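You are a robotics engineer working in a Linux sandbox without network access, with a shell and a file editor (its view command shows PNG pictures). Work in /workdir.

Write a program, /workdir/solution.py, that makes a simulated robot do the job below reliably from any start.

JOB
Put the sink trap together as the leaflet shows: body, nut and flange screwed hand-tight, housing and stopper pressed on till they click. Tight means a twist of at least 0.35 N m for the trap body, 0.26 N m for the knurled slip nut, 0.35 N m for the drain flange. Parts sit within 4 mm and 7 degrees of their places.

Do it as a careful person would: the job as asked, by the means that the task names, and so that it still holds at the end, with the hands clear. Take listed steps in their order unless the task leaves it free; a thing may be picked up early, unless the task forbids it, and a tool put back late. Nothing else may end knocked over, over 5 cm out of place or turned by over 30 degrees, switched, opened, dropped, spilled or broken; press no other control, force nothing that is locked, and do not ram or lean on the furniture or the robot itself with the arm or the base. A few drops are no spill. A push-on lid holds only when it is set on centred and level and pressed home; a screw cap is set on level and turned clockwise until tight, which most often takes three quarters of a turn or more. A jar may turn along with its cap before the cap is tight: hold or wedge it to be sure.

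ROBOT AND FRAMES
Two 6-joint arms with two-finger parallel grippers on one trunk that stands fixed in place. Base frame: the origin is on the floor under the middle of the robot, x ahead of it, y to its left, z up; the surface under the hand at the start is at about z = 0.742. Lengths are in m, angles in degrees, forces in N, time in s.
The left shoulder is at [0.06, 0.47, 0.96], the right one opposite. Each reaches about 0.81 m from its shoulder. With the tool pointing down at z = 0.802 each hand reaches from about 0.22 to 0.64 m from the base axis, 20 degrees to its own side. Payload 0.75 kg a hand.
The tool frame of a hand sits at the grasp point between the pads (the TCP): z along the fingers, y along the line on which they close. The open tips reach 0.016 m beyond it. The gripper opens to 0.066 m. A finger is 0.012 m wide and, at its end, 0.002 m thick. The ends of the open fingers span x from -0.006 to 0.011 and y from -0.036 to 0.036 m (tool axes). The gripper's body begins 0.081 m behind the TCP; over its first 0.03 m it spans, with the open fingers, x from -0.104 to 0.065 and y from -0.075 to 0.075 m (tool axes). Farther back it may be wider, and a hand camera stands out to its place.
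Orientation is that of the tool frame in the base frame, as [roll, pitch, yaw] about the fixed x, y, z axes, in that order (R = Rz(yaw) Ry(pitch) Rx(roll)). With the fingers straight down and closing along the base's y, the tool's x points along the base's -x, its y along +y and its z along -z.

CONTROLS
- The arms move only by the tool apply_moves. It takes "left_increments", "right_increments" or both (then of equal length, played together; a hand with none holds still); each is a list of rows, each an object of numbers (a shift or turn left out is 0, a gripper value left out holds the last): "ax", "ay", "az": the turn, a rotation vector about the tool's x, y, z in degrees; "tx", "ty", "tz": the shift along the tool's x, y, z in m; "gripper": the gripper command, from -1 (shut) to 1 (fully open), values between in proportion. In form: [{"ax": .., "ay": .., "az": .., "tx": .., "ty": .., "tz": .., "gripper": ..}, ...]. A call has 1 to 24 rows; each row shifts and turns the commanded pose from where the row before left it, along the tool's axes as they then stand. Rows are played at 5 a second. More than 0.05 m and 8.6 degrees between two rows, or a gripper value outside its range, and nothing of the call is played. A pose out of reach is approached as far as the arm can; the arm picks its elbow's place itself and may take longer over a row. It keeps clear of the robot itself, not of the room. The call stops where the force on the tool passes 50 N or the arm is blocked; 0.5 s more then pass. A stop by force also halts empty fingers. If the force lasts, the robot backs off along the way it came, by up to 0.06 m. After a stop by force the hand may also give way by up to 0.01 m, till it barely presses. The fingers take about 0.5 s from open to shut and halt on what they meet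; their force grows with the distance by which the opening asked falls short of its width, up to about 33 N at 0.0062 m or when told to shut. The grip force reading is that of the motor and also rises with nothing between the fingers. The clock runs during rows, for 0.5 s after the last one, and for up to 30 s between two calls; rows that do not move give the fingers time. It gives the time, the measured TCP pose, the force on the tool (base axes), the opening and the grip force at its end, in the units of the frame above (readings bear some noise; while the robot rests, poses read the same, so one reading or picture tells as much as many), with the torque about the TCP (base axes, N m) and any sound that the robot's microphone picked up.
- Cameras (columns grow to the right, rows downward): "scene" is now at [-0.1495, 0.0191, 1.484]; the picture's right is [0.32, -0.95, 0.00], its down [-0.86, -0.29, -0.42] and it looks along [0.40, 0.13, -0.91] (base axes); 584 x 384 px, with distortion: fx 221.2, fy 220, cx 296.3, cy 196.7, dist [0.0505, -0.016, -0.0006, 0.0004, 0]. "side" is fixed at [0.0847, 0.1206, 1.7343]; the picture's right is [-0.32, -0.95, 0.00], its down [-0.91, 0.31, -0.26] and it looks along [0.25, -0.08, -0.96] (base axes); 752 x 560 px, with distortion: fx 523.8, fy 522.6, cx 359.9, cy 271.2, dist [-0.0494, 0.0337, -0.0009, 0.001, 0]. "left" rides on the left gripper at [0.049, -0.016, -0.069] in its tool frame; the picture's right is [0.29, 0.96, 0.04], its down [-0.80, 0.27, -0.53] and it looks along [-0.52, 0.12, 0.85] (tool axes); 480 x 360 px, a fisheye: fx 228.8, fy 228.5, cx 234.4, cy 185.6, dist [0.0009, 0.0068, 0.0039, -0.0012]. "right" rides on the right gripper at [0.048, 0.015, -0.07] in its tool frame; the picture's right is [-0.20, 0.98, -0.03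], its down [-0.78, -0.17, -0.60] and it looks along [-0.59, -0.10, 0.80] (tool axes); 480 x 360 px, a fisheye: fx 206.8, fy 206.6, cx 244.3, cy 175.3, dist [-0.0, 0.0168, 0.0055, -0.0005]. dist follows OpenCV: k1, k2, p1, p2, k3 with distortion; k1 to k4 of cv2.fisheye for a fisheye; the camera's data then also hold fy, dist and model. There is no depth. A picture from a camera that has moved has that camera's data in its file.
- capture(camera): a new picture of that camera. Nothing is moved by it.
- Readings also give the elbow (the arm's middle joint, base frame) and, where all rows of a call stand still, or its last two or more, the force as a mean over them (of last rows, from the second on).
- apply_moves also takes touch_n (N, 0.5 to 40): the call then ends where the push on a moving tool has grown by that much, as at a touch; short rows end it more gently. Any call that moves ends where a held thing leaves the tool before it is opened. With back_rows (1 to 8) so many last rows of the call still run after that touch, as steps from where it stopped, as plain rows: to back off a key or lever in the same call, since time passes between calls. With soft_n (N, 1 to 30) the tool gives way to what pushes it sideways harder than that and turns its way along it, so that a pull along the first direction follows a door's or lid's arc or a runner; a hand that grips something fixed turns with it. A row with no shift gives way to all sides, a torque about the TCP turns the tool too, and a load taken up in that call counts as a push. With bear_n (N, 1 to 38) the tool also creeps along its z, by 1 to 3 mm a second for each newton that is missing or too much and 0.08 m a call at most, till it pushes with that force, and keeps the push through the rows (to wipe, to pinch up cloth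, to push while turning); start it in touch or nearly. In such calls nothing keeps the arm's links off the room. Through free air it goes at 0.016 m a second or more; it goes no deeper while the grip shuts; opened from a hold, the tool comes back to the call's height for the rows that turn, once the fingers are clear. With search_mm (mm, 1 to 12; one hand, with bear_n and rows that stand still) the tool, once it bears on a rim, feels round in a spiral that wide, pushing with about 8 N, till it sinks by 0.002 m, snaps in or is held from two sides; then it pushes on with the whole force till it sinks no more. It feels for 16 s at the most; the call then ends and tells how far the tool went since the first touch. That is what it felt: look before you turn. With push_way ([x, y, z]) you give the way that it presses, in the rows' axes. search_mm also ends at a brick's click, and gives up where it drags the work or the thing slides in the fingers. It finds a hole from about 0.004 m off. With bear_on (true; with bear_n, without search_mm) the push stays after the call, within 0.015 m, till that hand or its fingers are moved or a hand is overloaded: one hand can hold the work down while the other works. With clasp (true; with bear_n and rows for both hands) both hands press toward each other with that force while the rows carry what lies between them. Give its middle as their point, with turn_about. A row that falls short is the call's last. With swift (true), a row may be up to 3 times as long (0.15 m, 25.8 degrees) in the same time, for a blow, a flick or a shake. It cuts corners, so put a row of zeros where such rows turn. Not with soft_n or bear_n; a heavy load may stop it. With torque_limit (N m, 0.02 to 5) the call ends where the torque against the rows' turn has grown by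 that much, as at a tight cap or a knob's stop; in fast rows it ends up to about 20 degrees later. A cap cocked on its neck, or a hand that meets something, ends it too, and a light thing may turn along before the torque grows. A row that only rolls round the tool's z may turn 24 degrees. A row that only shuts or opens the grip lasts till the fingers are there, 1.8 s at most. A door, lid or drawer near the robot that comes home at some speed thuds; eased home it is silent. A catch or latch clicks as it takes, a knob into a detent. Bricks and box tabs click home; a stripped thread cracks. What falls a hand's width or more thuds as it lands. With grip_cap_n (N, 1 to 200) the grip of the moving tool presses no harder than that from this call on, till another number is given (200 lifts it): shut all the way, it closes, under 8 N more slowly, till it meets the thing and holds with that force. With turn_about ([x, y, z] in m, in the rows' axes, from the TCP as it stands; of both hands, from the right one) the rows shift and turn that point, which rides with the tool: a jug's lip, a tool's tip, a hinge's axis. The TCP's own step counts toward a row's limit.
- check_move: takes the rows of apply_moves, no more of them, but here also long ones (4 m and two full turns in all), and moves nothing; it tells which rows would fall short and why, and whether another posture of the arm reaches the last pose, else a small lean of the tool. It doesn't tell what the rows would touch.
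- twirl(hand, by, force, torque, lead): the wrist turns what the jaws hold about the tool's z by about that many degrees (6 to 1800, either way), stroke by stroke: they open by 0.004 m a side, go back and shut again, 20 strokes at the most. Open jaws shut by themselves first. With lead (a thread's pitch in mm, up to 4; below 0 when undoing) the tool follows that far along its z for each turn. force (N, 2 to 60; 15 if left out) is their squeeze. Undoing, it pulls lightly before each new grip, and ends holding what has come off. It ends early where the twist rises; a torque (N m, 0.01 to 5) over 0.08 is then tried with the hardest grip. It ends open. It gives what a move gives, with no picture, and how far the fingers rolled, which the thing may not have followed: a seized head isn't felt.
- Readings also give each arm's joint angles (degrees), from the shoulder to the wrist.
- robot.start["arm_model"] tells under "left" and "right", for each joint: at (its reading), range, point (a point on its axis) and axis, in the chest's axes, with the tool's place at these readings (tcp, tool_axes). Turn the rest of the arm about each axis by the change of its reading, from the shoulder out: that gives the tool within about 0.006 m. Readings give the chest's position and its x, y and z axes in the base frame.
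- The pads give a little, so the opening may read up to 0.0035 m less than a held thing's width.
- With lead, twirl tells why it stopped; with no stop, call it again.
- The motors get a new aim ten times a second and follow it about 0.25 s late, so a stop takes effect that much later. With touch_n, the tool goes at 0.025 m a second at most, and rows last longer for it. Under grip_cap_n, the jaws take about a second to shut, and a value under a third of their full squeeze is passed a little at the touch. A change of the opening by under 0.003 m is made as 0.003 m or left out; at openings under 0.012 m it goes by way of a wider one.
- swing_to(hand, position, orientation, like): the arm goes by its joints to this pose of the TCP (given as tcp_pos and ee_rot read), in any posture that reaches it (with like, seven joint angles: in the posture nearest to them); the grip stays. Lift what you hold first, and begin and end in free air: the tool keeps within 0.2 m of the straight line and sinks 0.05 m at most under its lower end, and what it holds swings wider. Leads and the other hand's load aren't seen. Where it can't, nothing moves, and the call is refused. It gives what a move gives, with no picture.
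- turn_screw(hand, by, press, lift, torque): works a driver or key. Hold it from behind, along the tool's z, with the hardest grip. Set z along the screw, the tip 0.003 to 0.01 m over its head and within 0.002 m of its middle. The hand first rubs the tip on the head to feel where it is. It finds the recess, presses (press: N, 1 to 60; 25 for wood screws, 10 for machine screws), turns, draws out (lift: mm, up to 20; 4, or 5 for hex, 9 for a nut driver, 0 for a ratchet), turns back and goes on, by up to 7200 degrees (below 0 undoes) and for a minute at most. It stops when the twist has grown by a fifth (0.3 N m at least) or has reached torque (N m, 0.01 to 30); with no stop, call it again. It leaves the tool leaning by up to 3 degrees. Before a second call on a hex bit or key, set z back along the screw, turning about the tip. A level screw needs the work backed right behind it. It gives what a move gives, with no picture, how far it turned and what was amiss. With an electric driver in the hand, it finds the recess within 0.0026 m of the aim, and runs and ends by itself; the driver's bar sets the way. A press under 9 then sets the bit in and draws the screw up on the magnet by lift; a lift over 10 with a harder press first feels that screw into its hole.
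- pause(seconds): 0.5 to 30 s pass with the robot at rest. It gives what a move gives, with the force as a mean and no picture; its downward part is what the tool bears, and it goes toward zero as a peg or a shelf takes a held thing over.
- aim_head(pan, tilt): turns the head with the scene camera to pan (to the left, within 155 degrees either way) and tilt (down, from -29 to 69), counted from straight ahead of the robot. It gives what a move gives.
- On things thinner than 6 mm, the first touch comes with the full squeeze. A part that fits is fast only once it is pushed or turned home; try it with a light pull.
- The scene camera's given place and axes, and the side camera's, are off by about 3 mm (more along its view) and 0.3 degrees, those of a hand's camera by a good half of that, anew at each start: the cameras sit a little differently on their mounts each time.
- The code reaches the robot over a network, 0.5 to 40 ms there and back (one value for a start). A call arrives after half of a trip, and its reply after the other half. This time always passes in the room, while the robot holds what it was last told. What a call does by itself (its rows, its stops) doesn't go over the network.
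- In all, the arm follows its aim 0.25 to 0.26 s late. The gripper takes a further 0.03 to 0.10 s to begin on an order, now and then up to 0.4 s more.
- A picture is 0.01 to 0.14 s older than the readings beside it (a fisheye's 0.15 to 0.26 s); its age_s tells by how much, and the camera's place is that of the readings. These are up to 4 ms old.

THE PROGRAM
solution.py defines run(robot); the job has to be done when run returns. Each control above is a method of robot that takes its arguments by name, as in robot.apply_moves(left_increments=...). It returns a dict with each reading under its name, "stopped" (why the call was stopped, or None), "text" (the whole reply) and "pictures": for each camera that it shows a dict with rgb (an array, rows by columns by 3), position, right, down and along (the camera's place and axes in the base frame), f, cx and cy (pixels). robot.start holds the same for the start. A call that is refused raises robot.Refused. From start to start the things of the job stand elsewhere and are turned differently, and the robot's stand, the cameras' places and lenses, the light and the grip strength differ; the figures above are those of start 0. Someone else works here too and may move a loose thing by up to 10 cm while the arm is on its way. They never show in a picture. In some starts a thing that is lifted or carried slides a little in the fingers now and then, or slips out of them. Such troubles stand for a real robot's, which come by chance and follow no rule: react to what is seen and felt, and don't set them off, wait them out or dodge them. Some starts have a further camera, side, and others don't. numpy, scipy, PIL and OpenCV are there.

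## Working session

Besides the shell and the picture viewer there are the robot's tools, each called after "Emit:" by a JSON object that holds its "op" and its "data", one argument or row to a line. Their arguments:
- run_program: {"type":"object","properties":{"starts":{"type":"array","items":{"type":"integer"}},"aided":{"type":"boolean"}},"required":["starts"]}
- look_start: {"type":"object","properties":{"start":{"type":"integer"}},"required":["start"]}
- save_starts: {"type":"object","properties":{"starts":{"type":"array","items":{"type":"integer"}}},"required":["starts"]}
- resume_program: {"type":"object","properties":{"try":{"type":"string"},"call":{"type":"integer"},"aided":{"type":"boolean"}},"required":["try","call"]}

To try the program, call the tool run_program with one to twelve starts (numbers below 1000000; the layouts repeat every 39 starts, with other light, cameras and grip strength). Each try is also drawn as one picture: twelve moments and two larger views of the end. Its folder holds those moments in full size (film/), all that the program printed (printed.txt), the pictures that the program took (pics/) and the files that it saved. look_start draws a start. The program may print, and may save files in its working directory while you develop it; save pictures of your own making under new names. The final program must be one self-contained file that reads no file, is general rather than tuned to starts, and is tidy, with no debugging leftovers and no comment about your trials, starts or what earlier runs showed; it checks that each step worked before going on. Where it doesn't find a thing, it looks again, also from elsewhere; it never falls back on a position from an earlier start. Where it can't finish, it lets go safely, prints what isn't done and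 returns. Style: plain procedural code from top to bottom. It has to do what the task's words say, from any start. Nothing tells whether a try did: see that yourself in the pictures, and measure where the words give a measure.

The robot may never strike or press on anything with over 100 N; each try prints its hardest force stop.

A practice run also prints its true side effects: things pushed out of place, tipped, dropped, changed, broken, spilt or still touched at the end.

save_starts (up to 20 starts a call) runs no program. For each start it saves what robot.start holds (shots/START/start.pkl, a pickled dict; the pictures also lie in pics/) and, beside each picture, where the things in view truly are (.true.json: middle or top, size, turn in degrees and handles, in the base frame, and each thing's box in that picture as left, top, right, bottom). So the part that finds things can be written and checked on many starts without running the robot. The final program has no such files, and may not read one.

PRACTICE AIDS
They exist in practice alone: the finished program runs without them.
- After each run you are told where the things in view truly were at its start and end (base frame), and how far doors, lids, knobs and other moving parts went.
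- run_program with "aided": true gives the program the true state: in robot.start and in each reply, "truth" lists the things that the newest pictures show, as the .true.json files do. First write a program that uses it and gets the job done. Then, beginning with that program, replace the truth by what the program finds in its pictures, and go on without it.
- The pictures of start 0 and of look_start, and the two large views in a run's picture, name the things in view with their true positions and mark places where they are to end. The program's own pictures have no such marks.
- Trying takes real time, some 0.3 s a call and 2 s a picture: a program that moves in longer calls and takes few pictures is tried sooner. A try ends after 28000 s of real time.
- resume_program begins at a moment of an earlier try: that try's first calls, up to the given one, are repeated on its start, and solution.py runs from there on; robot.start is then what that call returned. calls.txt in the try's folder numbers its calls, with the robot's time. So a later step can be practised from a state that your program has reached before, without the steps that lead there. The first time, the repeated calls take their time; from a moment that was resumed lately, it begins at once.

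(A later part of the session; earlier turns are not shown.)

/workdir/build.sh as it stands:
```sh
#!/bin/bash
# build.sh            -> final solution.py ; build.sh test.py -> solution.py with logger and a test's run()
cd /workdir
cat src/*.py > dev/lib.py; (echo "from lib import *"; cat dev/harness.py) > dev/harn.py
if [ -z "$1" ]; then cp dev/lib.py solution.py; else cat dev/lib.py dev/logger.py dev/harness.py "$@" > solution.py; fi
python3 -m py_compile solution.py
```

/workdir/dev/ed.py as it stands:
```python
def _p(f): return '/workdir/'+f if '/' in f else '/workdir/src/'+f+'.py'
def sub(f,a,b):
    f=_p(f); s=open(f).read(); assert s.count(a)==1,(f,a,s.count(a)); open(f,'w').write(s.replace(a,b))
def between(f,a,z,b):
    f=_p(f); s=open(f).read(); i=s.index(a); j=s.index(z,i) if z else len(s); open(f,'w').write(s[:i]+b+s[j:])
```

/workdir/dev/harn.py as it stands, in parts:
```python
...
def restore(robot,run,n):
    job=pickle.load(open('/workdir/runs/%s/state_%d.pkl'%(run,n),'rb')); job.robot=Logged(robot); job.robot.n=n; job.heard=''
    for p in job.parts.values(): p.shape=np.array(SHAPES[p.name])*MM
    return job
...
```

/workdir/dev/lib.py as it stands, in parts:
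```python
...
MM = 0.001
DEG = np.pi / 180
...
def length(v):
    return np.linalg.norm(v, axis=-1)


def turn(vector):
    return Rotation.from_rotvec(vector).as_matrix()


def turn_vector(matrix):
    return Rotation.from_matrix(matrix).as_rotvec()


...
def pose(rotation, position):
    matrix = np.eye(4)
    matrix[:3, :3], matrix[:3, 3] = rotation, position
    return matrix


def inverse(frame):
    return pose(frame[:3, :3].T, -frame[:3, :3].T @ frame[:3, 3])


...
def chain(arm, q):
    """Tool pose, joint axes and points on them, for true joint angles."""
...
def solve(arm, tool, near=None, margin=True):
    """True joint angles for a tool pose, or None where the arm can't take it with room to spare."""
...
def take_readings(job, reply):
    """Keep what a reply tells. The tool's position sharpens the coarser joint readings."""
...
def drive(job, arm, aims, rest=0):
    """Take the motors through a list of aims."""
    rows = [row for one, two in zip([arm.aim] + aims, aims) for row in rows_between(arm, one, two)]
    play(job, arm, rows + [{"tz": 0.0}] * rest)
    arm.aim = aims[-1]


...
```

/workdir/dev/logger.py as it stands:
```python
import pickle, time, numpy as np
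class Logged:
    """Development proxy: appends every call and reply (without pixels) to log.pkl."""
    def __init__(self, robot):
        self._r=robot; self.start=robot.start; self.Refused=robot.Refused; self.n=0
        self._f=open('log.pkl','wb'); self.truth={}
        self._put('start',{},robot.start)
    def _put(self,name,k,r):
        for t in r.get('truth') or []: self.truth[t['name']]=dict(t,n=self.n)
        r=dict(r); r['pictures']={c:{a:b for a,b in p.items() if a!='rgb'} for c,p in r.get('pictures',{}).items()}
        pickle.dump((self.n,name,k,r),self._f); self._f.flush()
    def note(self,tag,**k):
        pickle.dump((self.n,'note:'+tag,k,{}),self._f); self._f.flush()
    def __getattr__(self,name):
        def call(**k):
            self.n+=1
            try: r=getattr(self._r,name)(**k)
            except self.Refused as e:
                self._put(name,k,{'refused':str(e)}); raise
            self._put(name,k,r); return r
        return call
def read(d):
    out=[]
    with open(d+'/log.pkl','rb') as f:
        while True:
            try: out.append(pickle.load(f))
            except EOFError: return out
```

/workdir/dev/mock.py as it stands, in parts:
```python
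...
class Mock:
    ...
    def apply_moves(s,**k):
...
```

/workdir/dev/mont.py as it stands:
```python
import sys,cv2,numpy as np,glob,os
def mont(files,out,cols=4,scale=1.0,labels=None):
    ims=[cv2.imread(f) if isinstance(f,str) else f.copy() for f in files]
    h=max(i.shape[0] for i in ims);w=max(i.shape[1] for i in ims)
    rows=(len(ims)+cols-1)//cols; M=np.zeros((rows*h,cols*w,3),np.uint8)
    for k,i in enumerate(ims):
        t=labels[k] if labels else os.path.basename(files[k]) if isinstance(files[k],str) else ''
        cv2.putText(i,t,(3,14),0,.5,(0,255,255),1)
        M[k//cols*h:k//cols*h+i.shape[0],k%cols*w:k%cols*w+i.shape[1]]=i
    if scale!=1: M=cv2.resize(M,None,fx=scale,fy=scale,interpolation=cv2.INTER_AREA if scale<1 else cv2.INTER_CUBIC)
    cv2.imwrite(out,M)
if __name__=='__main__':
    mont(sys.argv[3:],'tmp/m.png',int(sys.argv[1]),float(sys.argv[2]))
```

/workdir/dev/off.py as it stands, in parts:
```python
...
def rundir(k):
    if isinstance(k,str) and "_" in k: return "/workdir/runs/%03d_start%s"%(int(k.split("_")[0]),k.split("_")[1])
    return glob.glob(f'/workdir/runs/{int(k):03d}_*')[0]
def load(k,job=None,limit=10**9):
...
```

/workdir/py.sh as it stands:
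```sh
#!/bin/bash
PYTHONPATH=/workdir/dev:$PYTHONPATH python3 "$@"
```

```bash
cd /workdir && cat > tmp/q3.py <<'EOF'
from off import *
k=sys.argv[1]; a,b=int(sys.argv[2]),int(sys.argv[3]); h=sys.argv[4]
for n,name,kw,r in read(rundir(k)):
    if a<=n<=b and 'left_tcp_pos' in r:
        rows=kw.get(h+'_increments',[])
        print(n,name,len(rows),'t%.1f'%r['t'],r[h+'_joint angles'],r[h+'_tcp_pos'],r[h+'_wrist_force'])
        if len(sys.argv)>5 and n==int(sys.argv[5]):
            for x in rows: print('    ',np.array([x.get(c,0)*m for c,m in zip(("tx","ty","tz","ax","ay","az"),[1000]*3+[1]*3)]))
            print(r['text'][:600])
EOF
./py.sh tmp/q3.py 44_9 286 294 left 291; grep "take body" runs/044_start9/trace.txt | cut -c1-80
```

```text
287 apply_moves 11 t358.6 [52.3, 44.1, 0.0, 62.9, 4.9, 44.8, -7.4] [0.4376, -0.0381, 0.871] [4.9, -7.2, -3.2]
289 apply_moves 12 t361.7 [64.7, 58.9, 0.0, 34.3, -3.1, 57.6, 8.1] [0.3606, -0.1452, 0.8734] [0.6, -1.2, -0.3]
291 apply_moves 7 t364.3 [60.2, 51.8, 0.0, 51.8, -0.3, 50.5, 1.9] [0.3845, -0.095, 0.849] [14.5, -29.8, -4.3]
     [ 0.72 -1.14  0.93  0.10 -0.10  0.15]
     [-15.79   9.58 -26.93   0.35  -2.27  -0.06]
     [ 3.81 21.73 -9.61 -0.22  0.12  0.01]
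     [  6.39  21.34 -10.30  -0.26   0.10  -0.06]
     [ 3.38  8.69 -4.42 -0.12  0.03 -0.05]
     [ 0.00  0.00  0.00 -0.00  0.00  0.00]
     [ 0.00  0.00  0.00  0.00  0.00  0.00]
t: 364.3
left_tcp_pos: [0.3845, -0.095, 0.849]
left_ee_rot: [-179.4, 25.9, 121.7]
left_wrist_force: [14.5, -29.8, -4.3]
left_mean force: [14.57, -29.84, -4.43]
left_moment: [0.05, -0.07, -0.02]
left_finger_gap: 0.0396
left_gripper_force: 32.8
left_joint angles: [60.2, 51.8, 0.0, 51.8, -0.3, 50.5, 1.9]
left_elbow: [0.195, 0.2341, 1.0991]
right_tcp_pos: [0.4323, -0.4382, 1.0826]
right_ee_rot: [-179.0, 4.4, -173.5]
right_wrist_force: [4.0, 0.1, 0.7]
right_mean force: [3.85, 0.77, 0.79]
right_moment: [-0.02, -0.04, -0.03]
right_finger_gap: 0.066
right_gripper_force: 0.2
right_joint angles: [5.4, -
292 apply_moves 9 t366.7 [58.4, 47.1, 0.0, 53.1, 0.1, 51.0, 1.4] [0.4013, -0.0855, 0.8923] [1.1, -1.4, -5.0]
293 apply_moves 5 t368.2 [58.6, 48.4, 0.0, 54.8, -0.1, 49.0, 1.7] [0.3982, -0.0843, 0.8692] [-2.8, 4.0, -1.3]
294 apply_moves 1 t368.9 [58.8, 48.6, 0.0, 54.8, -0.2, 49.0, 2.0] [0.3968, -0.0848, 0.8671] [-3.1, 4.9, -2.3]
261 ===== take body left 30.0 303.74 -58.72 2.12 | z 313.9 gap 12.5 F [ 3.70 -0.
```

```bash
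cd /workdir && cat > tmp/q4.py <<'EOF'
from off import *
for d in sorted(glob.glob('/workdir/runs/04[24]_*')):
    prev=None
    for n,name,kw,r in read(d):
        if 'left_tcp_pos' not in r: continue
        for h in ('left','right'):
            rows=kw.get(h+'_increments',[])
            F=np.array(r[h+'_wrist_force'])
            if len(rows)>5 and length(F)>14 and 'tx' in rows[0]:
                print(d[-8:],n,h[0],len(rows),'from',np.array(prev[h+'_joint angles'])[[0,1,3,5]].round().astype(int),'to',np.array(r[h+'_joint angles'])[[0,1,3,5]].round().astype(int),F,'gap',r[h+'_finger_gap'],'dt %.1f'%(r['t']-prev['t']-len(rows)*.2))
        prev=r
EOF
./py.sh tmp/q4.py | head -50
```

```text
4_start9 291 l 7 from [ 65  59  34  58] to [ 60  52  52  50] [ 14.50 -29.80  -4.30] gap 0.0396 dt 1.2
```

```bash
cd /workdir && cat > tmp/t1.py <<'EOF'
def run(robot):
    L=read('/workdir/runs/044_start9')
    rows=[kw['left_increments'] for n,name,kw,r in L if n==291 and name=='apply_moves'][0]
    def show(tag,r):
        T={t['name']:t for t in r.get('truth') or []}
        print(tag,r['t'],r['left_joint angles'],r['left_tcp_pos'],r['left_wrist_force'],T.get('trap cup',{}).get('centre'))
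    def inv(x):
        T=inverse(pose(turn(np.array([x.get(c,0) for c in('ax','ay','az')])*DEG),[x.get(c,0) for c in('tx','ty','tz')]))
        return dict(zip(("tx","ty","tz","ax","ay","az"),np.r_[T[:3,3],turn_vector(T[:3,:3])/DEG].tolist()))
    show('start',robot.start)
    for x in rows[:5]: show('row',robot.apply_moves(left_increments=[x]))
    back=[inv(x) for x in rows[::-1]]
    for k in range(2):
        show('back',robot.apply_moves(left_increments=back))
        show('all',robot.apply_moves(left_increments=rows))
        for _ in range(2): show('wait',robot.pause(seconds=0.5))
EOF
./build.sh tmp/t1.py
```

```text
(no output)
```

Emit:
{"op": "resume_program", "data": {
  "try": "044_start9",
  "call": 290,
  "aided": true
}}

```text
start 9: the program ran to its end; ended at 377 s after 13 calls; force stops 0; side effects: trap body is still touched; picture: runs/045_start9/film.png
truly, at the start (base frame, m): trap cup middle [0.458, -0.023, 0.768], turned 16.0 degrees; hair strainer middle [0.44, 0.189, 0.77], turned -45.0 degrees; black gasket middle [0.384, 0.301, 0.751], turned -93.0 degrees; inlet pipe middle [0.44, 0.081, 0.78], turned -139.0 degrees; blue slip washer middle [0.38, 0.212, 0.752], turned 78.0 degrees; red basin seal middle [0.378, 0.134, 0.753], turned -93.0 degrees; trap body middle [0.537, 0.034, 0.77], turned 153.0 degrees; knurled slip nut middle [0.298, -0.08, 0.751], turned 124.0 degrees; brass drain housing middle [0.563, -0.235, 0.762], turned 77.0 degrees; drain flange middle [0.359, -0.185, 0.752], turned -81.0 degrees; pop-up stopper middle [0.273, -0.206, 0.75], turned 30.0 degrees; plumbing board middle [0.438, 0.016, 0.743], turned -93.0 degrees
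truly, at the end (base frame, m): trap cup middle [0.42, -0.056, 0.768], turned 1.0 degrees; hair strainer middle [0.421, -0.058, 0.779], turned 53.0 degrees; black gasket middle [0.421, -0.056, 0.784], turned 107.0 degrees; inlet pipe middle [0.44, 0.081, 0.78], turned -139.0 degrees; blue slip washer middle [0.38, 0.212, 0.752], turned 78.0 degrees; red basin seal middle [0.378, 0.134, 0.753], turned -93.0 degrees; trap body middle [0.375, -0.103, 0.771], turned 147.0 degrees; knurled slip nut middle [0.298, -0.08, 0.751], turned 124.0 degrees; brass drain housing middle [0.563, -0.235, 0.762], turned 77.0 degrees; drain flange middle [0.352, -0.216, 0.752], turned -82.0 degrees; pop-up stopper middle [0.273, -0.206, 0.75], turned 30.0 degrees; plumbing board middle [0.438, 0.016, 0.743], turned -93.0 degrees; coral towel middle [0.608, -0.514, 0.757], its own corners [[0.571, -0.4, 0.742], [0.529, -0.507, 0.742], [0.505, -0.625, 0.743], [0.602, -0.42, 0.778]], 29% lying open; sink trap leaflet middle [0.767, -0.057, 0.869], turned -83.0 degrees
start 361.7 [64.7, 58.9, 0.0, 34.3, -3.1, 57.6, 8.1] [0.3605, -0.1453, 0.8734] [-0.1, -0.7, -1.0] [0.398, -0.094, 0.768]
row 362.4 [64.7, 58.9, 0.0, 34.5, -3.1, 57.4, 8.2] [0.3606, -0.1451, 0.8728] [0.3, -1.1, 0.2] [0.398, -0.094, 0.768]
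row 363.4 [63.7, 58.7, 0.0, 37.1, -2.5, 56.7, 7.2] [0.3667, -0.1344, 0.8577] [8.3, -17.3, -5.3] [0.398, -0.094, 0.768]
row 364.1 [62.7, 56.0, 0.0, 43.6, -1.1, 53.5, 4.5] [0.3689, -0.1222, 0.8496] [11.7, -26.7, -4.0] [0.402, -0.086, 0.768]
row 364.8 [60.9, 53.0, 0.0, 49.3, -0.7, 51.6, 2.8] [0.381, -0.1027, 0.8493] [13.5, -28.1, -4.9] [0.414, -0.066, 0.768]
row 365.5 [60.2, 51.6, 0.0, 52.0, -0.1, 50.3, 1.6] [0.3838, -0.0952, 0.8495] [14.2, -29.2, -4.8] [0.417, -0.059, 0.768]
back 367.4 [64.9, 59.0, 0.0, 34.8, -3.1, 57.8, 8.1] [0.3578, -0.1441, 0.8681] [-4.4, 9.4, -2.4] [0.418, -0.058, 0.768]
all 369.0 [60.6, 57.5, 0.0, 48.0, -0.6, 52.4, 3.1] [0.3803, -0.0947, 0.8055] [-2.9, 7.9, -1.8] [0.418, -0.058, 0.768]
wait 370.0 [60.6, 57.6, 0.0, 48.0, -0.6, 52.4, 3.1] [0.3802, -0.0946, 0.8051] [-3.7, 8.0, -0.8] [0.418, -0.058, 0.768]
wait 371.0 [60.6, 57.6, 0.0, 48.0, -0.6, 52.4, 3.1] [0.3802, -0.0946, 0.8051] [-4.8, 8.5, -1.6] [0.418, -0.058, 0.768]
back 372.7 [63.4, 68.4, 0.0, 27.3, -2.7, 59.8, 8.0] [0.3727, -0.1362, 0.804] [-3.5, 13.2, 15.9] [0.418, -0.058, 0.768]
all 374.6 [60.0, 56.8, 0.0, 49.6, 0.4, 51.0, 1.8] [0.3826, -0.092, 0.8048] [4.5, -9.3, -3.4] [0.42, -0.056, 0.768]
wait 375.6 [60.0, 56.8, 0.0, 49.6, 0.4, 51.0, 1.8] [0.3826, -0.0919, 0.8048] [5.6, -10.5, -3.5] [0.42, -0.056, 0.768]
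wait 376.6 [60.0, 56.8, 0.0, 49.6, 0.4, 51.0, 1.8] [0.3826, -0.0919, 0.8048] [5.5, -9.2, -3.1] [0.42, -0.056, 0.768]
```

```bash
cd /workdir && cat > tmp/t1.py <<'EOF'
def run(robot):
    L=read('/workdir/runs/044_start9')
    job=restore(robot,'044_start9',261); arm=job.arms[0]; take_readings(job,robot.start)
    T=chain(arm,arm.aim)[0]
    for n,name,kw,r in L:
        if 261<n<=290 and name=='apply_moves':
            for x in kw.get('left_increments',[]): T=T@pose(turn(np.array([x.get(c,0) for c in('ax','ay','az')])*DEG),[x.get(c,0) for c in('tx','ty','tz')])
    arm.aim=solve(arm,T,arm.read,margin=False)
    def show(tag):
        r=job.reply; print(tag,r['t'],'aim',arm.aim[[1,2,4]]/DEG,'read',arm.read[[1,2,4]]/DEG,'z',r['left_tcp_pos'][2],r['left_wrist_force'],r['stopped'] or '')
    show('start')
    def go(d):
        try: drive(job,arm,[arm.aim+np.array(d)*DEG])
        except RuntimeError as e: print(e)
        show(str(d[1:3]))
    for _ in range(9): go([0,-1,0,0,0,0])
    for _ in range(4): go([0,1,0,0,0,0])
    for _ in range(4): go([0,-2,3,0,0,0])
EOF
./build.sh tmp/t1.py
```

```text
(no output)
```

Emit:
{"op": "resume_program", "data": {
  "try": "044_start9",
  "call": 290,
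  "aided": true
}}

```text
start 9: the program ran to its end; ended at 374 s after 17 calls; force stops 0; side effects: trap body is still touched; picture: runs/046_start9/film.png
truly, at the start (base frame, m): trap cup middle [0.458, -0.023, 0.768], turned 16.0 degrees; hair strainer middle [0.44, 0.189, 0.77], turned -45.0 degrees; black gasket middle [0.384, 0.301, 0.751], turned -93.0 degrees; inlet pipe middle [0.44, 0.081, 0.78], turned -139.0 degrees; blue slip washer middle [0.38, 0.212, 0.752], turned 78.0 degrees; red basin seal middle [0.378, 0.134, 0.753], turned -93.0 degrees; trap body middle [0.537, 0.034, 0.77], turned 153.0 degrees; knurled slip nut middle [0.298, -0.08, 0.751], turned 124.0 degrees; brass drain housing middle [0.563, -0.235, 0.762], turned 77.0 degrees; drain flange middle [0.359, -0.185, 0.752], turned -81.0 degrees; pop-up stopper middle [0.273, -0.206, 0.75], turned 30.0 degrees; plumbing board middle [0.438, 0.016, 0.743], turned -93.0 degrees
truly, at the end (base frame, m): trap cup middle [0.398, -0.094, 0.768], turned 1.0 degrees; hair strainer middle [0.399, -0.095, 0.779], turned 53.0 degrees; black gasket middle [0.398, -0.094, 0.784], turned 106.0 degrees; inlet pipe middle [0.44, 0.081, 0.78], turned -139.0 degrees; blue slip washer middle [0.38, 0.212, 0.752], turned 78.0 degrees; red basin seal middle [0.378, 0.134, 0.753], turned -93.0 degrees; trap body middle [0.345, -0.133, 0.882], turned 151.0 degrees; knurled slip nut middle [0.298, -0.08, 0.751], turned 124.0 degrees; brass drain housing middle [0.563, -0.235, 0.762], turned 77.0 degrees; drain flange middle [0.359, -0.185, 0.752], turned -81.0 degrees; pop-up stopper middle [0.273, -0.206, 0.75], turned 30.0 degrees; plumbing board middle [0.438, 0.016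, 0.743], turned -93.0 degrees; coral towel middle [0.608, -0.514, 0.757], its own corners [[0.571, -0.4, 0.742], [0.529, -0.507, 0.742], [0.505, -0.625, 0.743], [0.602, -0.42, 0.778]], 29% lying open; sink trap leaflet middle [0.767, -0.057, 0.869], turned -83.0 degrees
start 361.7 aim [ 58.65  32.88  58.32] read [ 58.90  34.24  57.55] z 0.8734 [0.1, -1.0, -0.6] 
[-1, 0] 362.5 aim [ 57.65  32.88  58.32] read [ 58.89  33.96  58.37] z 0.8741 [-4.0, 7.6, -2.5] 
[-1, 0] 363.2 aim [ 56.65  32.88  58.32] read [ 58.91  34.14  58.04] z 0.8732 [4.5, -8.1, -3.0] 
[-1, 0] 363.9 aim [ 55.65  32.88  58.32] read [ 58.81  33.98  58.49] z 0.8747 [1.3, -1.6, -5.1] 
[-1, 0] 364.7 aim [ 54.65  32.88  58.32] read [ 57.70  33.98  58.40] z 0.8882 [1.1, -3.5, -4.2] 
[-1, 0] 365.4 aim [ 53.65  32.88  58.32] read [ 56.49  33.94  58.25] z 0.9031 [3.0, -5.5, -3.4] 
[-1, 0] 366.2 aim [ 52.65  32.88  58.32] read [ 55.49  33.85  58.35] z 0.9156 [4.1, -10.7, -3.2] 
[-1, 0] 366.9 aim [ 51.65  32.88  58.32] read [ 54.59  33.94  58.44] z 0.9256 [1.3, -2.7, -4.5] 
[-1, 0] 367.6 aim [ 50.65  32.88  58.32] read [ 53.49  33.54  58.44] z 0.9418 [5.0, -10.3, -1.8] 
[-1, 0] 368.3 aim [ 49.65  32.88  58.32] read [ 52.68  33.85  58.45] z 0.9492 [2.0, -2.8, -4.2] 
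[1, 0] 369.1 aim [ 50.65  32.88  58.32] read [ 52.54  34.33  57.80] z 0.9487 [1.6, -3.4, -3.1] 
[1, 0] 369.8 aim [ 51.65  32.88  58.32] read [ 52.53  34.16  58.36] z 0.949 [-2.8, 5.0, -3.5] 
[1, 0] 370.5 aim [ 52.65  32.88  58.32] read [ 53.19  34.53  58.01] z 0.9391 [-4.0, 9.5, -3.1] 
[1, 0] 371.2 aim [ 53.65  32.88  58.32] read [ 53.82  34.58  57.88] z 0.9314 [-1.1, 2.3, -2.2] 
[-2, 3] 371.9 aim [ 51.65  35.88  58.32] read [ 53.77  36.58  58.10] z 0.9174 [3.8, -7.5, -2.4] 
[-2, 3] 372.8 aim [ 49.65  38.88  58.32] read [ 52.20  40.07  57.77] z 0.9121 [4.4, -8.9, -4.0] 
[-2, 3] 373.5 aim [ 47.65  41.88  58.32] read [ 50.63  42.15  58.25] z 0.9151 [4.0, -10.8, -2.7] 
[-2, 3] 374.2 aim [ 45.65  44.88  58.32] read [ 48.85  44.69  58.60] z 0.9176 [4.9, -9.8, -3.7]
```

```bash
cd /workdir && cat > tmp/q5.py <<'EOF'
from off import *
L=read('/workdir/runs/044_start9')
job=pickle.load(open('/workdir/runs/044_start9/state_261.pkl','rb')); arm=job.arms[0]; job.heard=''
print('play',arm.play/DEG,'bias',arm.bias/DEG,'err',arm.errors[:9]/DEG)
T=chain(arm,arm.aim)[0]
for n,name,kw,r in L:
    if 261<n<=294 and name=='apply_moves':
        take_readings(job,r)
        for x in kw.get('left_increments',[]):
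            T=T@pose(turn(np.array([x.get(c,0) for c in('ax','ay','az')])*DEG),[x.get(c,0) for c in('tx','ty','tz')])
            if n in(291,292): print('     ',solve(arm,T,arm.read,margin=False)/DEG,T[:3,3]/MM)
        if n>284: print(n,'aim',solve(arm,T,arm.read,margin=False)/DEG,'read',arm.read/DEG)
EOF
./py.sh tmp/q5.py
```

```text
play [-0.04  0.03  0.12 -0.00  0.02 -0.09] bias [-0.02 -0.24  0.05  0.04  0.11 -0.10] err [ 0.06 -0.38 -0.20  0.27 -0.17  1.40 -0.11  0.22  0.07]
285 aim [-38.41  46.74  60.40 -13.71  42.30  24.55] read [-38.41  49.82  61.04 -14.04  42.68  25.06]
287 aim [-52.49  41.30  62.57  -4.77  44.62   7.29] read [-52.31  44.08  62.87  -4.89  44.80   7.41]
289 aim [-64.79  58.65  32.88   3.27  58.32  -8.42] read [-64.73  58.89  34.26   3.10  57.57  -8.12]
      [-64.88  58.50  33.44   3.24  57.81  -8.34] [ 360.44 -148.06  883.42]
      [-63.86  54.47  36.13   2.51  56.79  -7.08] [ 369.00 -142.66  914.46]
      [-61.82  50.49  42.64   1.49  54.33  -4.85] [ 383.06 -123.94  920.00]
      [-59.79  46.53  49.15   0.47  51.86  -2.62] [ 395.39 -103.28  924.82]
      [-58.95  44.89  51.85   0.05  50.84  -1.70] [399.96 -94.19 926.60]
      [-58.95  44.89  51.85   0.05  50.84  -1.70] [399.96 -94.19 926.60]
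      [-58.95  44.89  51.85   0.05  50.84  -1.70] [399.96 -94.19 926.60]
291 aim [-58.95  44.89  51.85   0.05  50.84  -1.70] read [-60.21  51.78  51.74   0.30  50.49  -1.90]
      [-60.17  46.24  56.68   1.36  44.70  -3.97] [389.76 -98.29 888.65]
      [-59.71  46.04  55.77   1.07  45.23  -3.42] [395.00 -97.97 896.34]
      [-59.50  45.78  55.37   0.81  45.87  -3.20] [396.52 -97.02 900.78]
      [-59.32  45.50  54.87   0.68  46.64  -2.94] [397.97 -96.11 906.05]
      [-59.12  45.21  54.27   0.52  47.54  -2.64] [399.61 -95.07 912.03]
      [-58.90  44.90  53.56   0.36  48.55  -2.33] [401.41 -93.92 918.63]
      [-58.66  44.61  52.72   0.18  49.68  -2.00] [403.37 -92.67 925.82]
      [-58.40  44.34  51.74   0.00  50.92  -1.65] [405.48 -91.33 933.54]
      [-58.40  44.34  51.74   0.00  50.92  -1.65] [405.48 -91.33 933.54]
292 aim [-58.40  44.34  51.74   0.00  50.92  -1.65] read [-58.41  47.15  53.03  -0.11  50.95  -1.46]
293 aim [-58.89  47.73  53.83   0.35  48.59  -2.04] read [-58.64  48.46  54.73   0.09  48.94  -1.74]
294 aim [-59.10  47.93  53.82   0.50  48.39  -2.32] read [-58.80  48.64  54.74   0.21  48.92  -2.00]
```

```bash
cd /workdir && ls runs/045_start9/film; python3 -c "
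from PIL import Image
import glob
f=sorted(glob.glob('runs/045_start9/film/*.png')); print(Image.open(f[0]).size)
ims=[Image.open(f[i]) for i in (0,3)]
w,h=ims[0].size; m=Image.new('RGB',(2*w,h))
for k,i in enumerate(ims): m.paste(i,(k*w,0))
m.save('tmp/m.png')"
```

```text
00_0s.png
01_16s.png
02_40s.png
03_57s.png
04_74s.png
05_127s.png
06_150s.png
07_190s.png
08_223s.png
09_263s.png
10_327s.png
11_377s.png
(640, 400)
```

View /workdir/tmp/m.png

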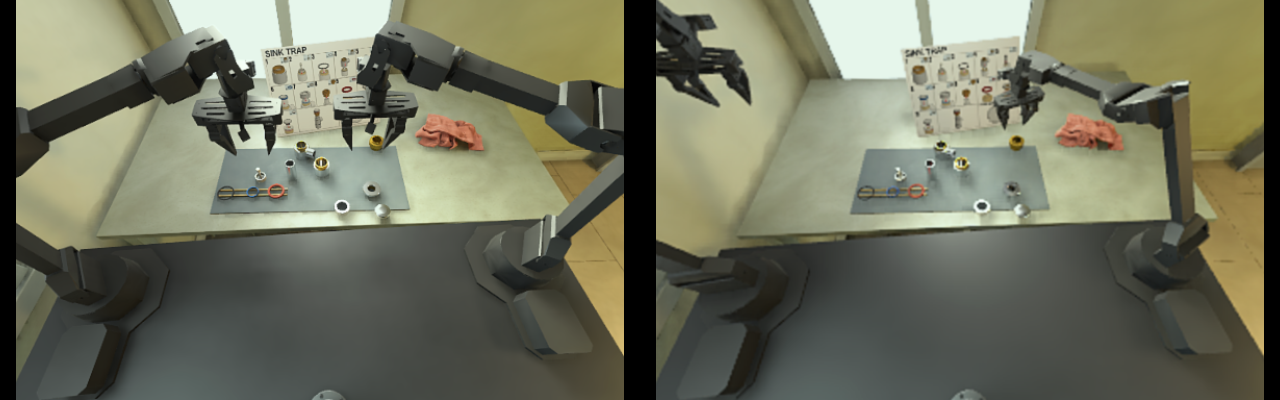

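```bash
cd /workdir && cat > tmp/t1.py <<'EOF'
def run(robot):
    L=read('/workdir/runs/044_start9')
    job=restore(robot,'044_start9',261); arm=job.arms[0]; take_readings(job,robot.start)
    T=chain(arm,arm.aim)[0]
    for n,name,kw,r in L:
        if 261<n<=290 and name=='apply_moves':
            for x in kw.get('left_increments',[]): T=T@pose(turn(np.array([x.get(c,0) for c in('ax','ay','az')])*DEG),[x.get(c,0) for c in('tx','ty','tz')])
    arm.aim=solve(arm,T,arm.read,margin=False)
    def show(tag):
        r=job.reply; print(tag,r['t'],'aim',arm.aim[[0,1,2,4]]/DEG,'lag',(arm.aim-arm.read)[[0,1,2,4]]/DEG,'z',r['left_tcp_pos'][2],r['left_wrist_force'],r['stopped'] or '')
    def go(d,tag=None):
        try: drive(job,arm,[arm.aim+np.array(d)*DEG])
        except RuntimeError as e: print(e)
        if tag: show(tag)
    for _ in range(7): go([0,-1,0,0,0,0])
    for _ in range(3): go([4,0,0,0,0,0])
    for _ in range(7): go([0,1,0,0,0,0])
    show('start')
    for tag,d in (('A',[0,-4.2,0,0,0,0]),('C',[1,-4.2,0,0,0,0]),('B',[0,-4.2,3.2,0,-1.5,0]),('D',[1,-4.2,3.2,-.7,-1.5,1.3])):
        go(d,tag); go(d,tag); go([0]*6,'  rest')
        go([0,.3,0,0,0,0],'  dn'); go([0,-.3,0,0,0,0],'  up')
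        for _ in range(4): go(-np.array(d)/2)
        show('  back')
EOF
./build.sh tmp/t1.py
```

```text
(no output)
```

Emit:
{"op": "resume_program", "data": {
  "try": "044_start9",
  "call": 290,
  "aided": true
}}

```text
start 9: the program ran to its end; ended at 403 s after 53 calls; force stops 0; side effects: trap body is still touched; picture: runs/047_start9/film.png
truly, at the start (base frame, m): trap cup middle [0.458, -0.023, 0.768], turned 16.0 degrees; hair strainer middle [0.44, 0.189, 0.77], turned -45.0 degrees; black gasket middle [0.384, 0.301, 0.751], turned -93.0 degrees; inlet pipe middle [0.44, 0.081, 0.78], turned -139.0 degrees; blue slip washer middle [0.38, 0.212, 0.752], turned 78.0 degrees; red basin seal middle [0.378, 0.134, 0.753], turned -93.0 degrees; trap body middle [0.537, 0.034, 0.77], turned 153.0 degrees; knurled slip nut middle [0.298, -0.08, 0.751], turned 124.0 degrees; brass drain housing middle [0.563, -0.235, 0.762], turned 77.0 degrees; drain flange middle [0.359, -0.185, 0.752], turned -81.0 degrees; pop-up stopper middle [0.273, -0.206, 0.75], turned 30.0 degrees; plumbing board middle [0.438, 0.016, 0.743], turned -93.0 degrees
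truly, at the end (base frame, m): trap cup middle [0.398, -0.094, 0.768], turned 1.0 degrees; hair strainer middle [0.399, -0.095, 0.779], turned 53.0 degrees; black gasket middle [0.398, -0.094, 0.784], turned 106.0 degrees; inlet pipe middle [0.44, 0.081, 0.78], turned -139.0 degrees; blue slip washer middle [0.38, 0.212, 0.752], turned 78.0 degrees; red basin seal middle [0.378, 0.134, 0.753], turned -93.0 degrees; trap body middle [0.478, -0.064, 0.77], turned 162.0 degrees; knurled slip nut middle [0.298, -0.08, 0.751], turned 124.0 degrees; brass drain housing middle [0.563, -0.236, 0.762], turned 77.0 degrees; drain flange middle [0.359, -0.185, 0.752], turned -81.0 degrees; pop-up stopper middle [0.273, -0.206, 0.75], turned 30.0 degrees; plumbing board middle [0.439, 0.016, 0.743], turned -93.0 degrees; sink trap leaflet middle [0.767, -0.057, 0.869], turned -83.0 degrees; coral towel middle [0.608, -0.514, 0.757], its own corners [[0.571, -0.4, 0.742], [0.529, -0.507, 0.742], [0.505, -0.625, 0.743], [0.602, -0.42, 0.778]], 29% lying open
nded pose is now the measured one
A 377.2 aim [-52.67  58.82  34.86  57.65] lag [ 0.00  0.00  0.00  0.00] z 0.87 [-2.8, 2.6, -2.5] stopped in row 2 (left hand): the arm was blocked; the commanded pose is now the measured one
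  rest 377.9 aim [-52.67  58.82  34.86  57.65] lag [-0.00 -0.01 -0.00  0.00] z 0.8699 [-1.9, 1.0, -2.5] 
  dn 378.6 aim [-52.67  59.12  34.86  57.65] lag [-0.02  0.27  0.20 -0.50] z 0.8702 [-2.5, 3.1, -2.2] 
  up 379.4 aim [-52.67  58.82  34.86  57.65] lag [-0.02 -0.03  0.20 -0.51] z 0.8702 [-3.9, 5.2, -2.9] 
  back 382.5 aim [-52.67  67.22  34.86  57.65] lag [-0.06  2.25  1.20 -0.23] z 0.8049 [-7.9, 10.4, 17.4] 
C 383.4 aim [-51.67  63.02  34.86  57.65] lag [ 0.67 -1.43  0.24 -0.06] z 0.805 [5.5, -9.3, -4.1] 
C 384.4 aim [-50.67  58.82  34.86  57.65] lag [ 0.02 -5.35 -0.17  0.12] z 0.8058 [17.2, -20.1, -11.2] 
  rest 385.2 aim [-50.67  58.82  34.86  57.65] lag [ 0.02 -5.37 -0.14 -0.06] z 0.8056 [13.6, -18.5, -10.9] 
  dn 386.0 aim [-50.67  59.12  34.86  57.65] lag [ 0.01 -5.06 -0.20 -0.12] z 0.8052 [13.3, -16.3, -11.0] 
  up 386.7 aim [-50.67  58.82  34.86  57.65] lag [ 0.03 -5.35  0.61 -0.82] z 0.8096 [10.6, -13.2, -11.2] 
  back 389.8 aim [-52.67  67.22  34.86  57.65] lag [-0.92  2.08  1.51 -0.67] z 0.8043 [-1.5, 4.0, 15.0] 
B 390.6 aim [-52.67  63.02  38.06  56.15] lag [-0.85 -0.47  1.40 -0.24] z 0.8047 [8.2, -8.5, 1.8] 
B 391.3 aim [-52.67  58.82  41.26  54.65] lag [ 0.06 -1.78  0.64 -0.66] z 0.814 [6.3, -9.7, -3.8] 
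  rest 392.0 aim [-52.67  58.82  41.26  54.65] lag [ 0.07 -1.67  0.45 -0.56] z 0.8141 [7.0, -9.4, -3.7] 
  dn 392.9 aim [-52.67  59.12  41.26  54.65] lag [ 0.04 -1.33 -0.40  0.20] z 0.8101 [4.2, -6.6, -4.3] 
  up 393.7 aim [-52.67  58.82  41.26  54.65] lag [ 0.05 -1.62 -0.33 -0.22] z 0.8101 [-0.2, -0.2, -5.3] 
  back 396.5 aim [-52.67  67.22  34.86  57.65] lag [ 0.01  2.46  0.76 -0.25] z 0.8045 [-8.7, 11.6, 18.4] 
D 397.2 aim [-51.67  63.02  38.06  56.15] lag [ 0.81 -0.74  1.89 -0.41] z 0.8044 [5.2, -9.3, 2.2] 
D 398.0 aim [-50.67  58.82  41.26  54.65] lag [-0.22 -2.09  1.13 -0.87] z 0.813 [8.1, -9.1, -3.9] 
  rest 398.7 aim [-50.67  58.82  41.26  54.65] lag [-0.09 -1.70  0.31 -0.41] z 0.8129 [8.1, -9.2, -4.6] 
  dn 399.4 aim [-50.67  59.12  41.26  54.65] lag [-0.12 -1.42  0.31  0.01] z 0.8132 [6.8, -8.4, -3.9] 
  up 400.1 aim [-50.67  58.82  41.26  54.65] lag [-0.08 -1.73  0.25 -0.18] z 0.8125 [3.3, -2.8, -4.5] 
  back 403.2 aim [-52.67  67.22  34.86  57.65] lag [-0.78  2.32  1.04 -0.47] z 0.8044 [-7.7, 12.7, 19.2]
```

```bash
cd /workdir && head -5 runs/047_start9/printed.txt | cut -c1-200; ./py.sh tmp/q3.py 47_9 290 311 left
```

```text
start 375.0 aim [-52.79  58.65  32.88  58.32] lag [-0.13 -0.54 -1.03  0.00] z 0.871 [-2.2, 2.2, 0.1] 
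A 376.0 aim [-52.79  54.45  32.88  58.32] lag [-0.13 -4.37 -1.40  0.32] z 0.8733 [12.2, -18.1, -4.7] 
the left arm was stopped: stopped in row 2 (left hand): the arm was blocked; the commanded pose is now the measured one
A 377.2 aim [-52.67  58.82  34.86  57.65] lag [ 0.00  0.00  0.00  0.00] z 0.87 [-2.8, 2.6, -2.5] stopped in row 2 (left hand): the arm was blocked; the commanded pose is now the measured one
  rest 377.9 aim [-52.67  58.82  34.86  57.65] lag [-0.00 -0.01 -0.00  0.00] z 0.8699 [-1.9, 1.0, -2.5] 
290 apply_moves 1 t385.2 [50.7, 64.2, 0.0, 35.0, -3.3, 57.7, 8.3] [0.4923, -0.0425, 0.8056] [13.6, -18.5, -10.9]
291 apply_moves 1 t386.0 [50.7, 64.2, 0.0, 35.1, -3.2, 57.8, 8.3] [0.492, -0.0422, 0.8052] [13.3, -16.3, -11.0]
292 apply_moves 1 t386.7 [50.7, 64.2, 0.0, 34.3, -3.2, 58.5, 8.3] [0.4924, -0.0432, 0.8096] [10.6, -13.2, -11.2]
293 apply_moves 1 t387.4 [50.9, 64.2, 0.0, 34.3, -3.1, 58.4, 8.3] [0.4901, -0.0454, 0.8098] [6.7, -8.1, -6.5]
294 apply_moves 1 t388.1 [51.6, 64.2, 0.0, 34.3, -3.2, 58.0, 8.4] [0.4857, -0.0509, 0.8101] [0.2, -0.1, -3.0]
295 apply_moves 1 t388.8 [51.7, 64.7, 0.0, 34.1, -3.3, 58.4, 8.4] [0.4829, -0.0505, 0.8048] [-4.7, 7.1, 2.0]
296 apply_moves 1 t389.8 [51.7, 65.1, 0.0, 33.4, -3.3, 58.4, 8.2] [0.4841, -0.052, 0.8043] [-1.5, 4.0, 15.0]
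297 apply_moves 1 t390.6 [51.8, 63.5, 0.0, 36.7, -3.3, 56.4, 8.1] [0.4816, -0.0505, 0.8047] [8.2, -8.5, 1.8]
298 apply_moves 1 t391.3 [52.7, 60.6, 0.0, 40.6, -3.3, 55.3, 8.5] [0.4699, -0.0528, 0.814] [6.3, -9.7, -3.8]
299 apply_moves 1 t392.0 [52.7, 60.5, 0.0, 40.8, -3.3, 55.2, 8.5] [0.4697, -0.0527, 0.8141] [7.0, -9.4, -3.7]
300 apply_moves 1 t392.9 [52.7, 60.4, 0.0, 41.7, -3.3, 54.5, 8.6] [0.4693, -0.0517, 0.8101] [4.2, -6.6, -4.3]
301 apply_moves 1 t393.7 [52.7, 60.4, 0.0, 41.6, -3.3, 54.9, 8.6] [0.4686, -0.0509, 0.8101] [-0.2, -0.2, -5.3]
302 apply_moves 1 t394.4 [52.7, 60.4, 0.0, 40.4, -3.4, 55.4, 8.6] [0.4713, -0.0537, 0.8174] [-5.5, 6.7, -2.3]
303 apply_moves 1 t395.1 [52.7, 62.7, 0.0, 38.1, -3.4, 56.6, 8.6] [0.4711, -0.0534, 0.8047] [-5.7, 7.4, -0.9]
304 apply_moves 1 t395.8 [52.7, 63.6, 0.0, 36.4, -3.3, 57.0, 8.6] [0.4731, -0.0559, 0.8046] [-6.7, 10.6, 8.7]
305 apply_moves 1 t396.5 [52.7, 64.8, 0.0, 34.1, -3.3, 57.9, 8.3] [0.4751, -0.0583, 0.8045] [-8.7, 11.6, 18.4]
306 apply_moves 1 t397.2 [52.5, 63.7, 0.0, 36.2, -2.5, 56.6, 7.0] [0.4743, -0.0572, 0.8044] [5.2, -9.3, 2.2]
307 apply_moves 1 t398.0 [50.4, 60.9, 0.0, 40.2, -1.8, 55.6, 5.7] [0.4875, -0.0392, 0.813] [8.1, -9.1, -3.9]
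308 apply_moves 1 t398.7 [50.6, 60.5, 0.0, 41.0, -1.8, 55.1, 5.8] [0.4857, -0.0395, 0.8129] [8.1, -9.2, -4.6]
309 apply_moves 1 t399.4 [50.6, 60.5, 0.0, 41.0, -1.8, 54.7, 5.8] [0.4868, -0.0402, 0.8132] [6.8, -8.4, -3.9]
310 apply_moves 1 t400.1 [50.6, 60.5, 0.0, 41.1, -1.9, 54.9, 5.8] [0.486, -0.0398, 0.8125] [3.3, -2.8, -4.5]
311 apply_moves 1 t400.9 [51.1, 60.7, 0.0, 39.4, -2.1, 56.1, 6.4] [0.4832, -0.0455, 0.8201] [-4.8, 7.4, -1.5]
```

```bash
cd /workdir && cat > tmp/e.py <<'EOF'
from ed import *
between('tmp/t1.py',"    for tag,d in",None,'''    for rate in (0.7,1.0,1.5,2.0,3.0,1.0,1.5,2.0):
        start=arm.aim; n=int(round(9/rate))
        try: drive(job,arm,[start+np.array([0,-rate*k,0,0,0,0])*DEG for k in range(1,n+1)])
        except RuntimeError as e: print(e)
        show('rate %.1f'%rate)
        drive(job,arm,[arm.aim+(start-arm.aim)*k/8 for k in range(1,9)],rest=2); show('   back')
''')
EOF
./py.sh tmp/e.py; ./build.sh tmp/t1.py
```

```text
(no output)
```

Emit:
{"op": "resume_program", "data": {
  "try": "044_start9",
  "call": 290,
  "aided": false
}}

```text
start 9: the program ran to its end; ended at 411 s after 33 calls; force stops 0; side effects: trap body is still touched; picture: runs/048_start9/film.png
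truly, at the start (base frame, m): trap cup middle [0.458, -0.023, 0.768], turned 16.0 degrees; hair strainer middle [0.44, 0.189, 0.77], turned -45.0 degrees; black gasket middle [0.384, 0.301, 0.751], turned -93.0 degrees; inlet pipe middle [0.44, 0.081, 0.78], turned -139.0 degrees; blue slip washer middle [0.38, 0.212, 0.752], turned 78.0 degrees; red basin seal middle [0.378, 0.134, 0.753], turned -93.0 degrees; trap body middle [0.537, 0.034, 0.77], turned 153.0 degrees; knurled slip nut middle [0.298, -0.08, 0.751], turned 124.0 degrees; brass drain housing middle [0.563, -0.235, 0.762], turned 77.0 degrees; drain flange middle [0.359, -0.185, 0.752], turned -81.0 degrees; pop-up stopper middle [0.273, -0.206, 0.75], turned 30.0 degrees; plumbing board middle [0.438, 0.016, 0.743], turned -93.0 degrees
truly, at the end (base frame, m): trap cup middle [0.398, -0.094, 0.768], turned 1.0 degrees; hair strainer middle [0.399, -0.095, 0.779], turned 53.0 degrees; black gasket middle [0.398, -0.094, 0.784], turned 106.0 degrees; inlet pipe middle [0.44, 0.081, 0.78], turned -139.0 degrees; blue slip washer middle [0.38, 0.212, 0.752], turned 78.0 degrees; red basin seal middle [0.378, 0.134, 0.753], turned -93.0 degrees; trap body middle [0.479, -0.084, 0.849], turned 163.0 degrees; knurled slip nut middle [0.298, -0.08, 0.751], turned 124.0 degrees; brass drain housing middle [0.563, -0.235, 0.762], turned 77.0 degrees; drain flange middle [0.359, -0.185, 0.752], turned -81.0 degrees; pop-up stopper middle [0.273, -0.206, 0.75], turned 30.0 degrees; plumbing board middle [0.438, 0.016, 0.743], turned -93.0 degrees; sink trap leaflet middle [0.767, -0.057, 0.869], turned -83.0 degrees; coral towel middle [0.608, -0.514, 0.757], its own corners [[0.571, -0.4, 0.742],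 [0.529, -0.507, 0.742], [0.505, -0.625, 0.743], [0.602, -0.42, 0.778]], 29% lying open
start 374.7 aim [-52.79  58.65  32.88  58.32] lag [-0.08 -0.68 -1.18  0.06] z 0.8684 [-6.1, 7.5, -0.9] 
rate 0.7 377.8 aim [-52.79  49.55  32.88  58.32] lag [ 0.00 -2.90 -0.56 -0.09] z 0.955 [6.3, -10.3, -1.4] 
   back 380.3 aim [-52.79  58.65  32.88  58.32] lag [-0.02 -0.45 -1.25 -0.01] z 0.8706 [-3.8, 4.2, -1.7] 
rate 1.0 382.7 aim [-52.79  49.65  32.88  58.32] lag [ 0.01 -3.16 -0.67 -0.62] z 0.9488 [0.6, -0.4, -4.7] 
   back 385.2 aim [-52.79  58.65  32.88  58.32] lag [-0.01 -0.04 -1.87  0.28] z 0.8716 [-2.5, 2.9, -1.5] 
rate 1.5 386.9 aim [-52.79  49.65  32.88  58.32] lag [ 0.06 -3.24 -0.27 -0.82] z 0.9503 [7.0, -8.6, -1.3] 
   back 389.4 aim [-52.79  58.65  32.88  58.32] lag [ 0.04 -0.57 -1.19 -0.54] z 0.8686 [-6.6, 8.2, -2.0] 
the left arm was stopped: stopped in row 4 (left hand): the arm was blocked; the commanded pose is now the measured one
rate 2.0 391.1 aim [-52.83  58.72  34.27  58.48] lag [ 0.00  0.00  0.00  0.00] z 0.8738 [2.6, -3.4, -2.4] stopped in row 4 (left hand): the arm was blocked; the commanded pose is now the measured one
   back 393.6 aim [-52.79  58.65  32.88  58.32] lag [ 0.05 -0.29 -0.55  0.20] z 0.8776 [-2.3, 2.6, -2.5] 
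the left arm was stopped: stopped in row 3 (left hand): the arm was blocked; the commanded pose is now the measured one
rate 3.0 395.1 aim [-52.83  58.73  33.35  58.44] lag [ 0.00  0.00  0.00  0.00] z 0.8802 [1.6, -3.5, -0.9] stopped in row 3 (left hand): the arm was blocked; the commanded pose is now the measured one
   back 397.6 aim [-52.79  58.65  32.88  58.32] lag [ 0.04 -0.23  0.75 -0.83] z 0.8856 [-5.8, 8.1, -2.5] 
rate 1.0 399.9 aim [-52.79  49.65  32.88  58.32] lag [ 0.06 -1.57 -0.18 -0.04] z 0.9727 [8.2, -9.7, -1.4] 
   back 402.4 aim [-52.79  58.65  32.88  58.32] lag [ 0.04  0.86 -1.00  0.55] z 0.8889 [-2.6, 1.6, -1.5] 
rate 1.5 404.1 aim [-52.79  49.65  32.88  58.32] lag [ 0.07 -1.64 -0.24 -0.30] z 0.9708 [3.3, -4.1, -3.2] 
   back 406.6 aim [-52.79  58.65  32.88  58.32] lag [ 0.04  0.08  0.32 -0.87] z 0.8863 [-6.7, 8.5, -1.8] 
the left arm was stopped: stopped in row 4 (left hand): the arm was blocked; the commanded pose is now the measured one
rate 2.0 408.3 aim [-52.82  58.33  32.55  58.75] lag [ 0.00  0.00  0.00  0.00] z 0.89 [-0.9, 0.3, -2.7] stopped in row 4 (left hand): the arm was blocked; the commanded pose is now the measured one
   back 410.8 aim [-52.79  58.65  32.88  58.32] lag [ 0.04  0.25 -0.37 -0.24] z 0.8846 [-6.1, 8.1, -2.0]
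```

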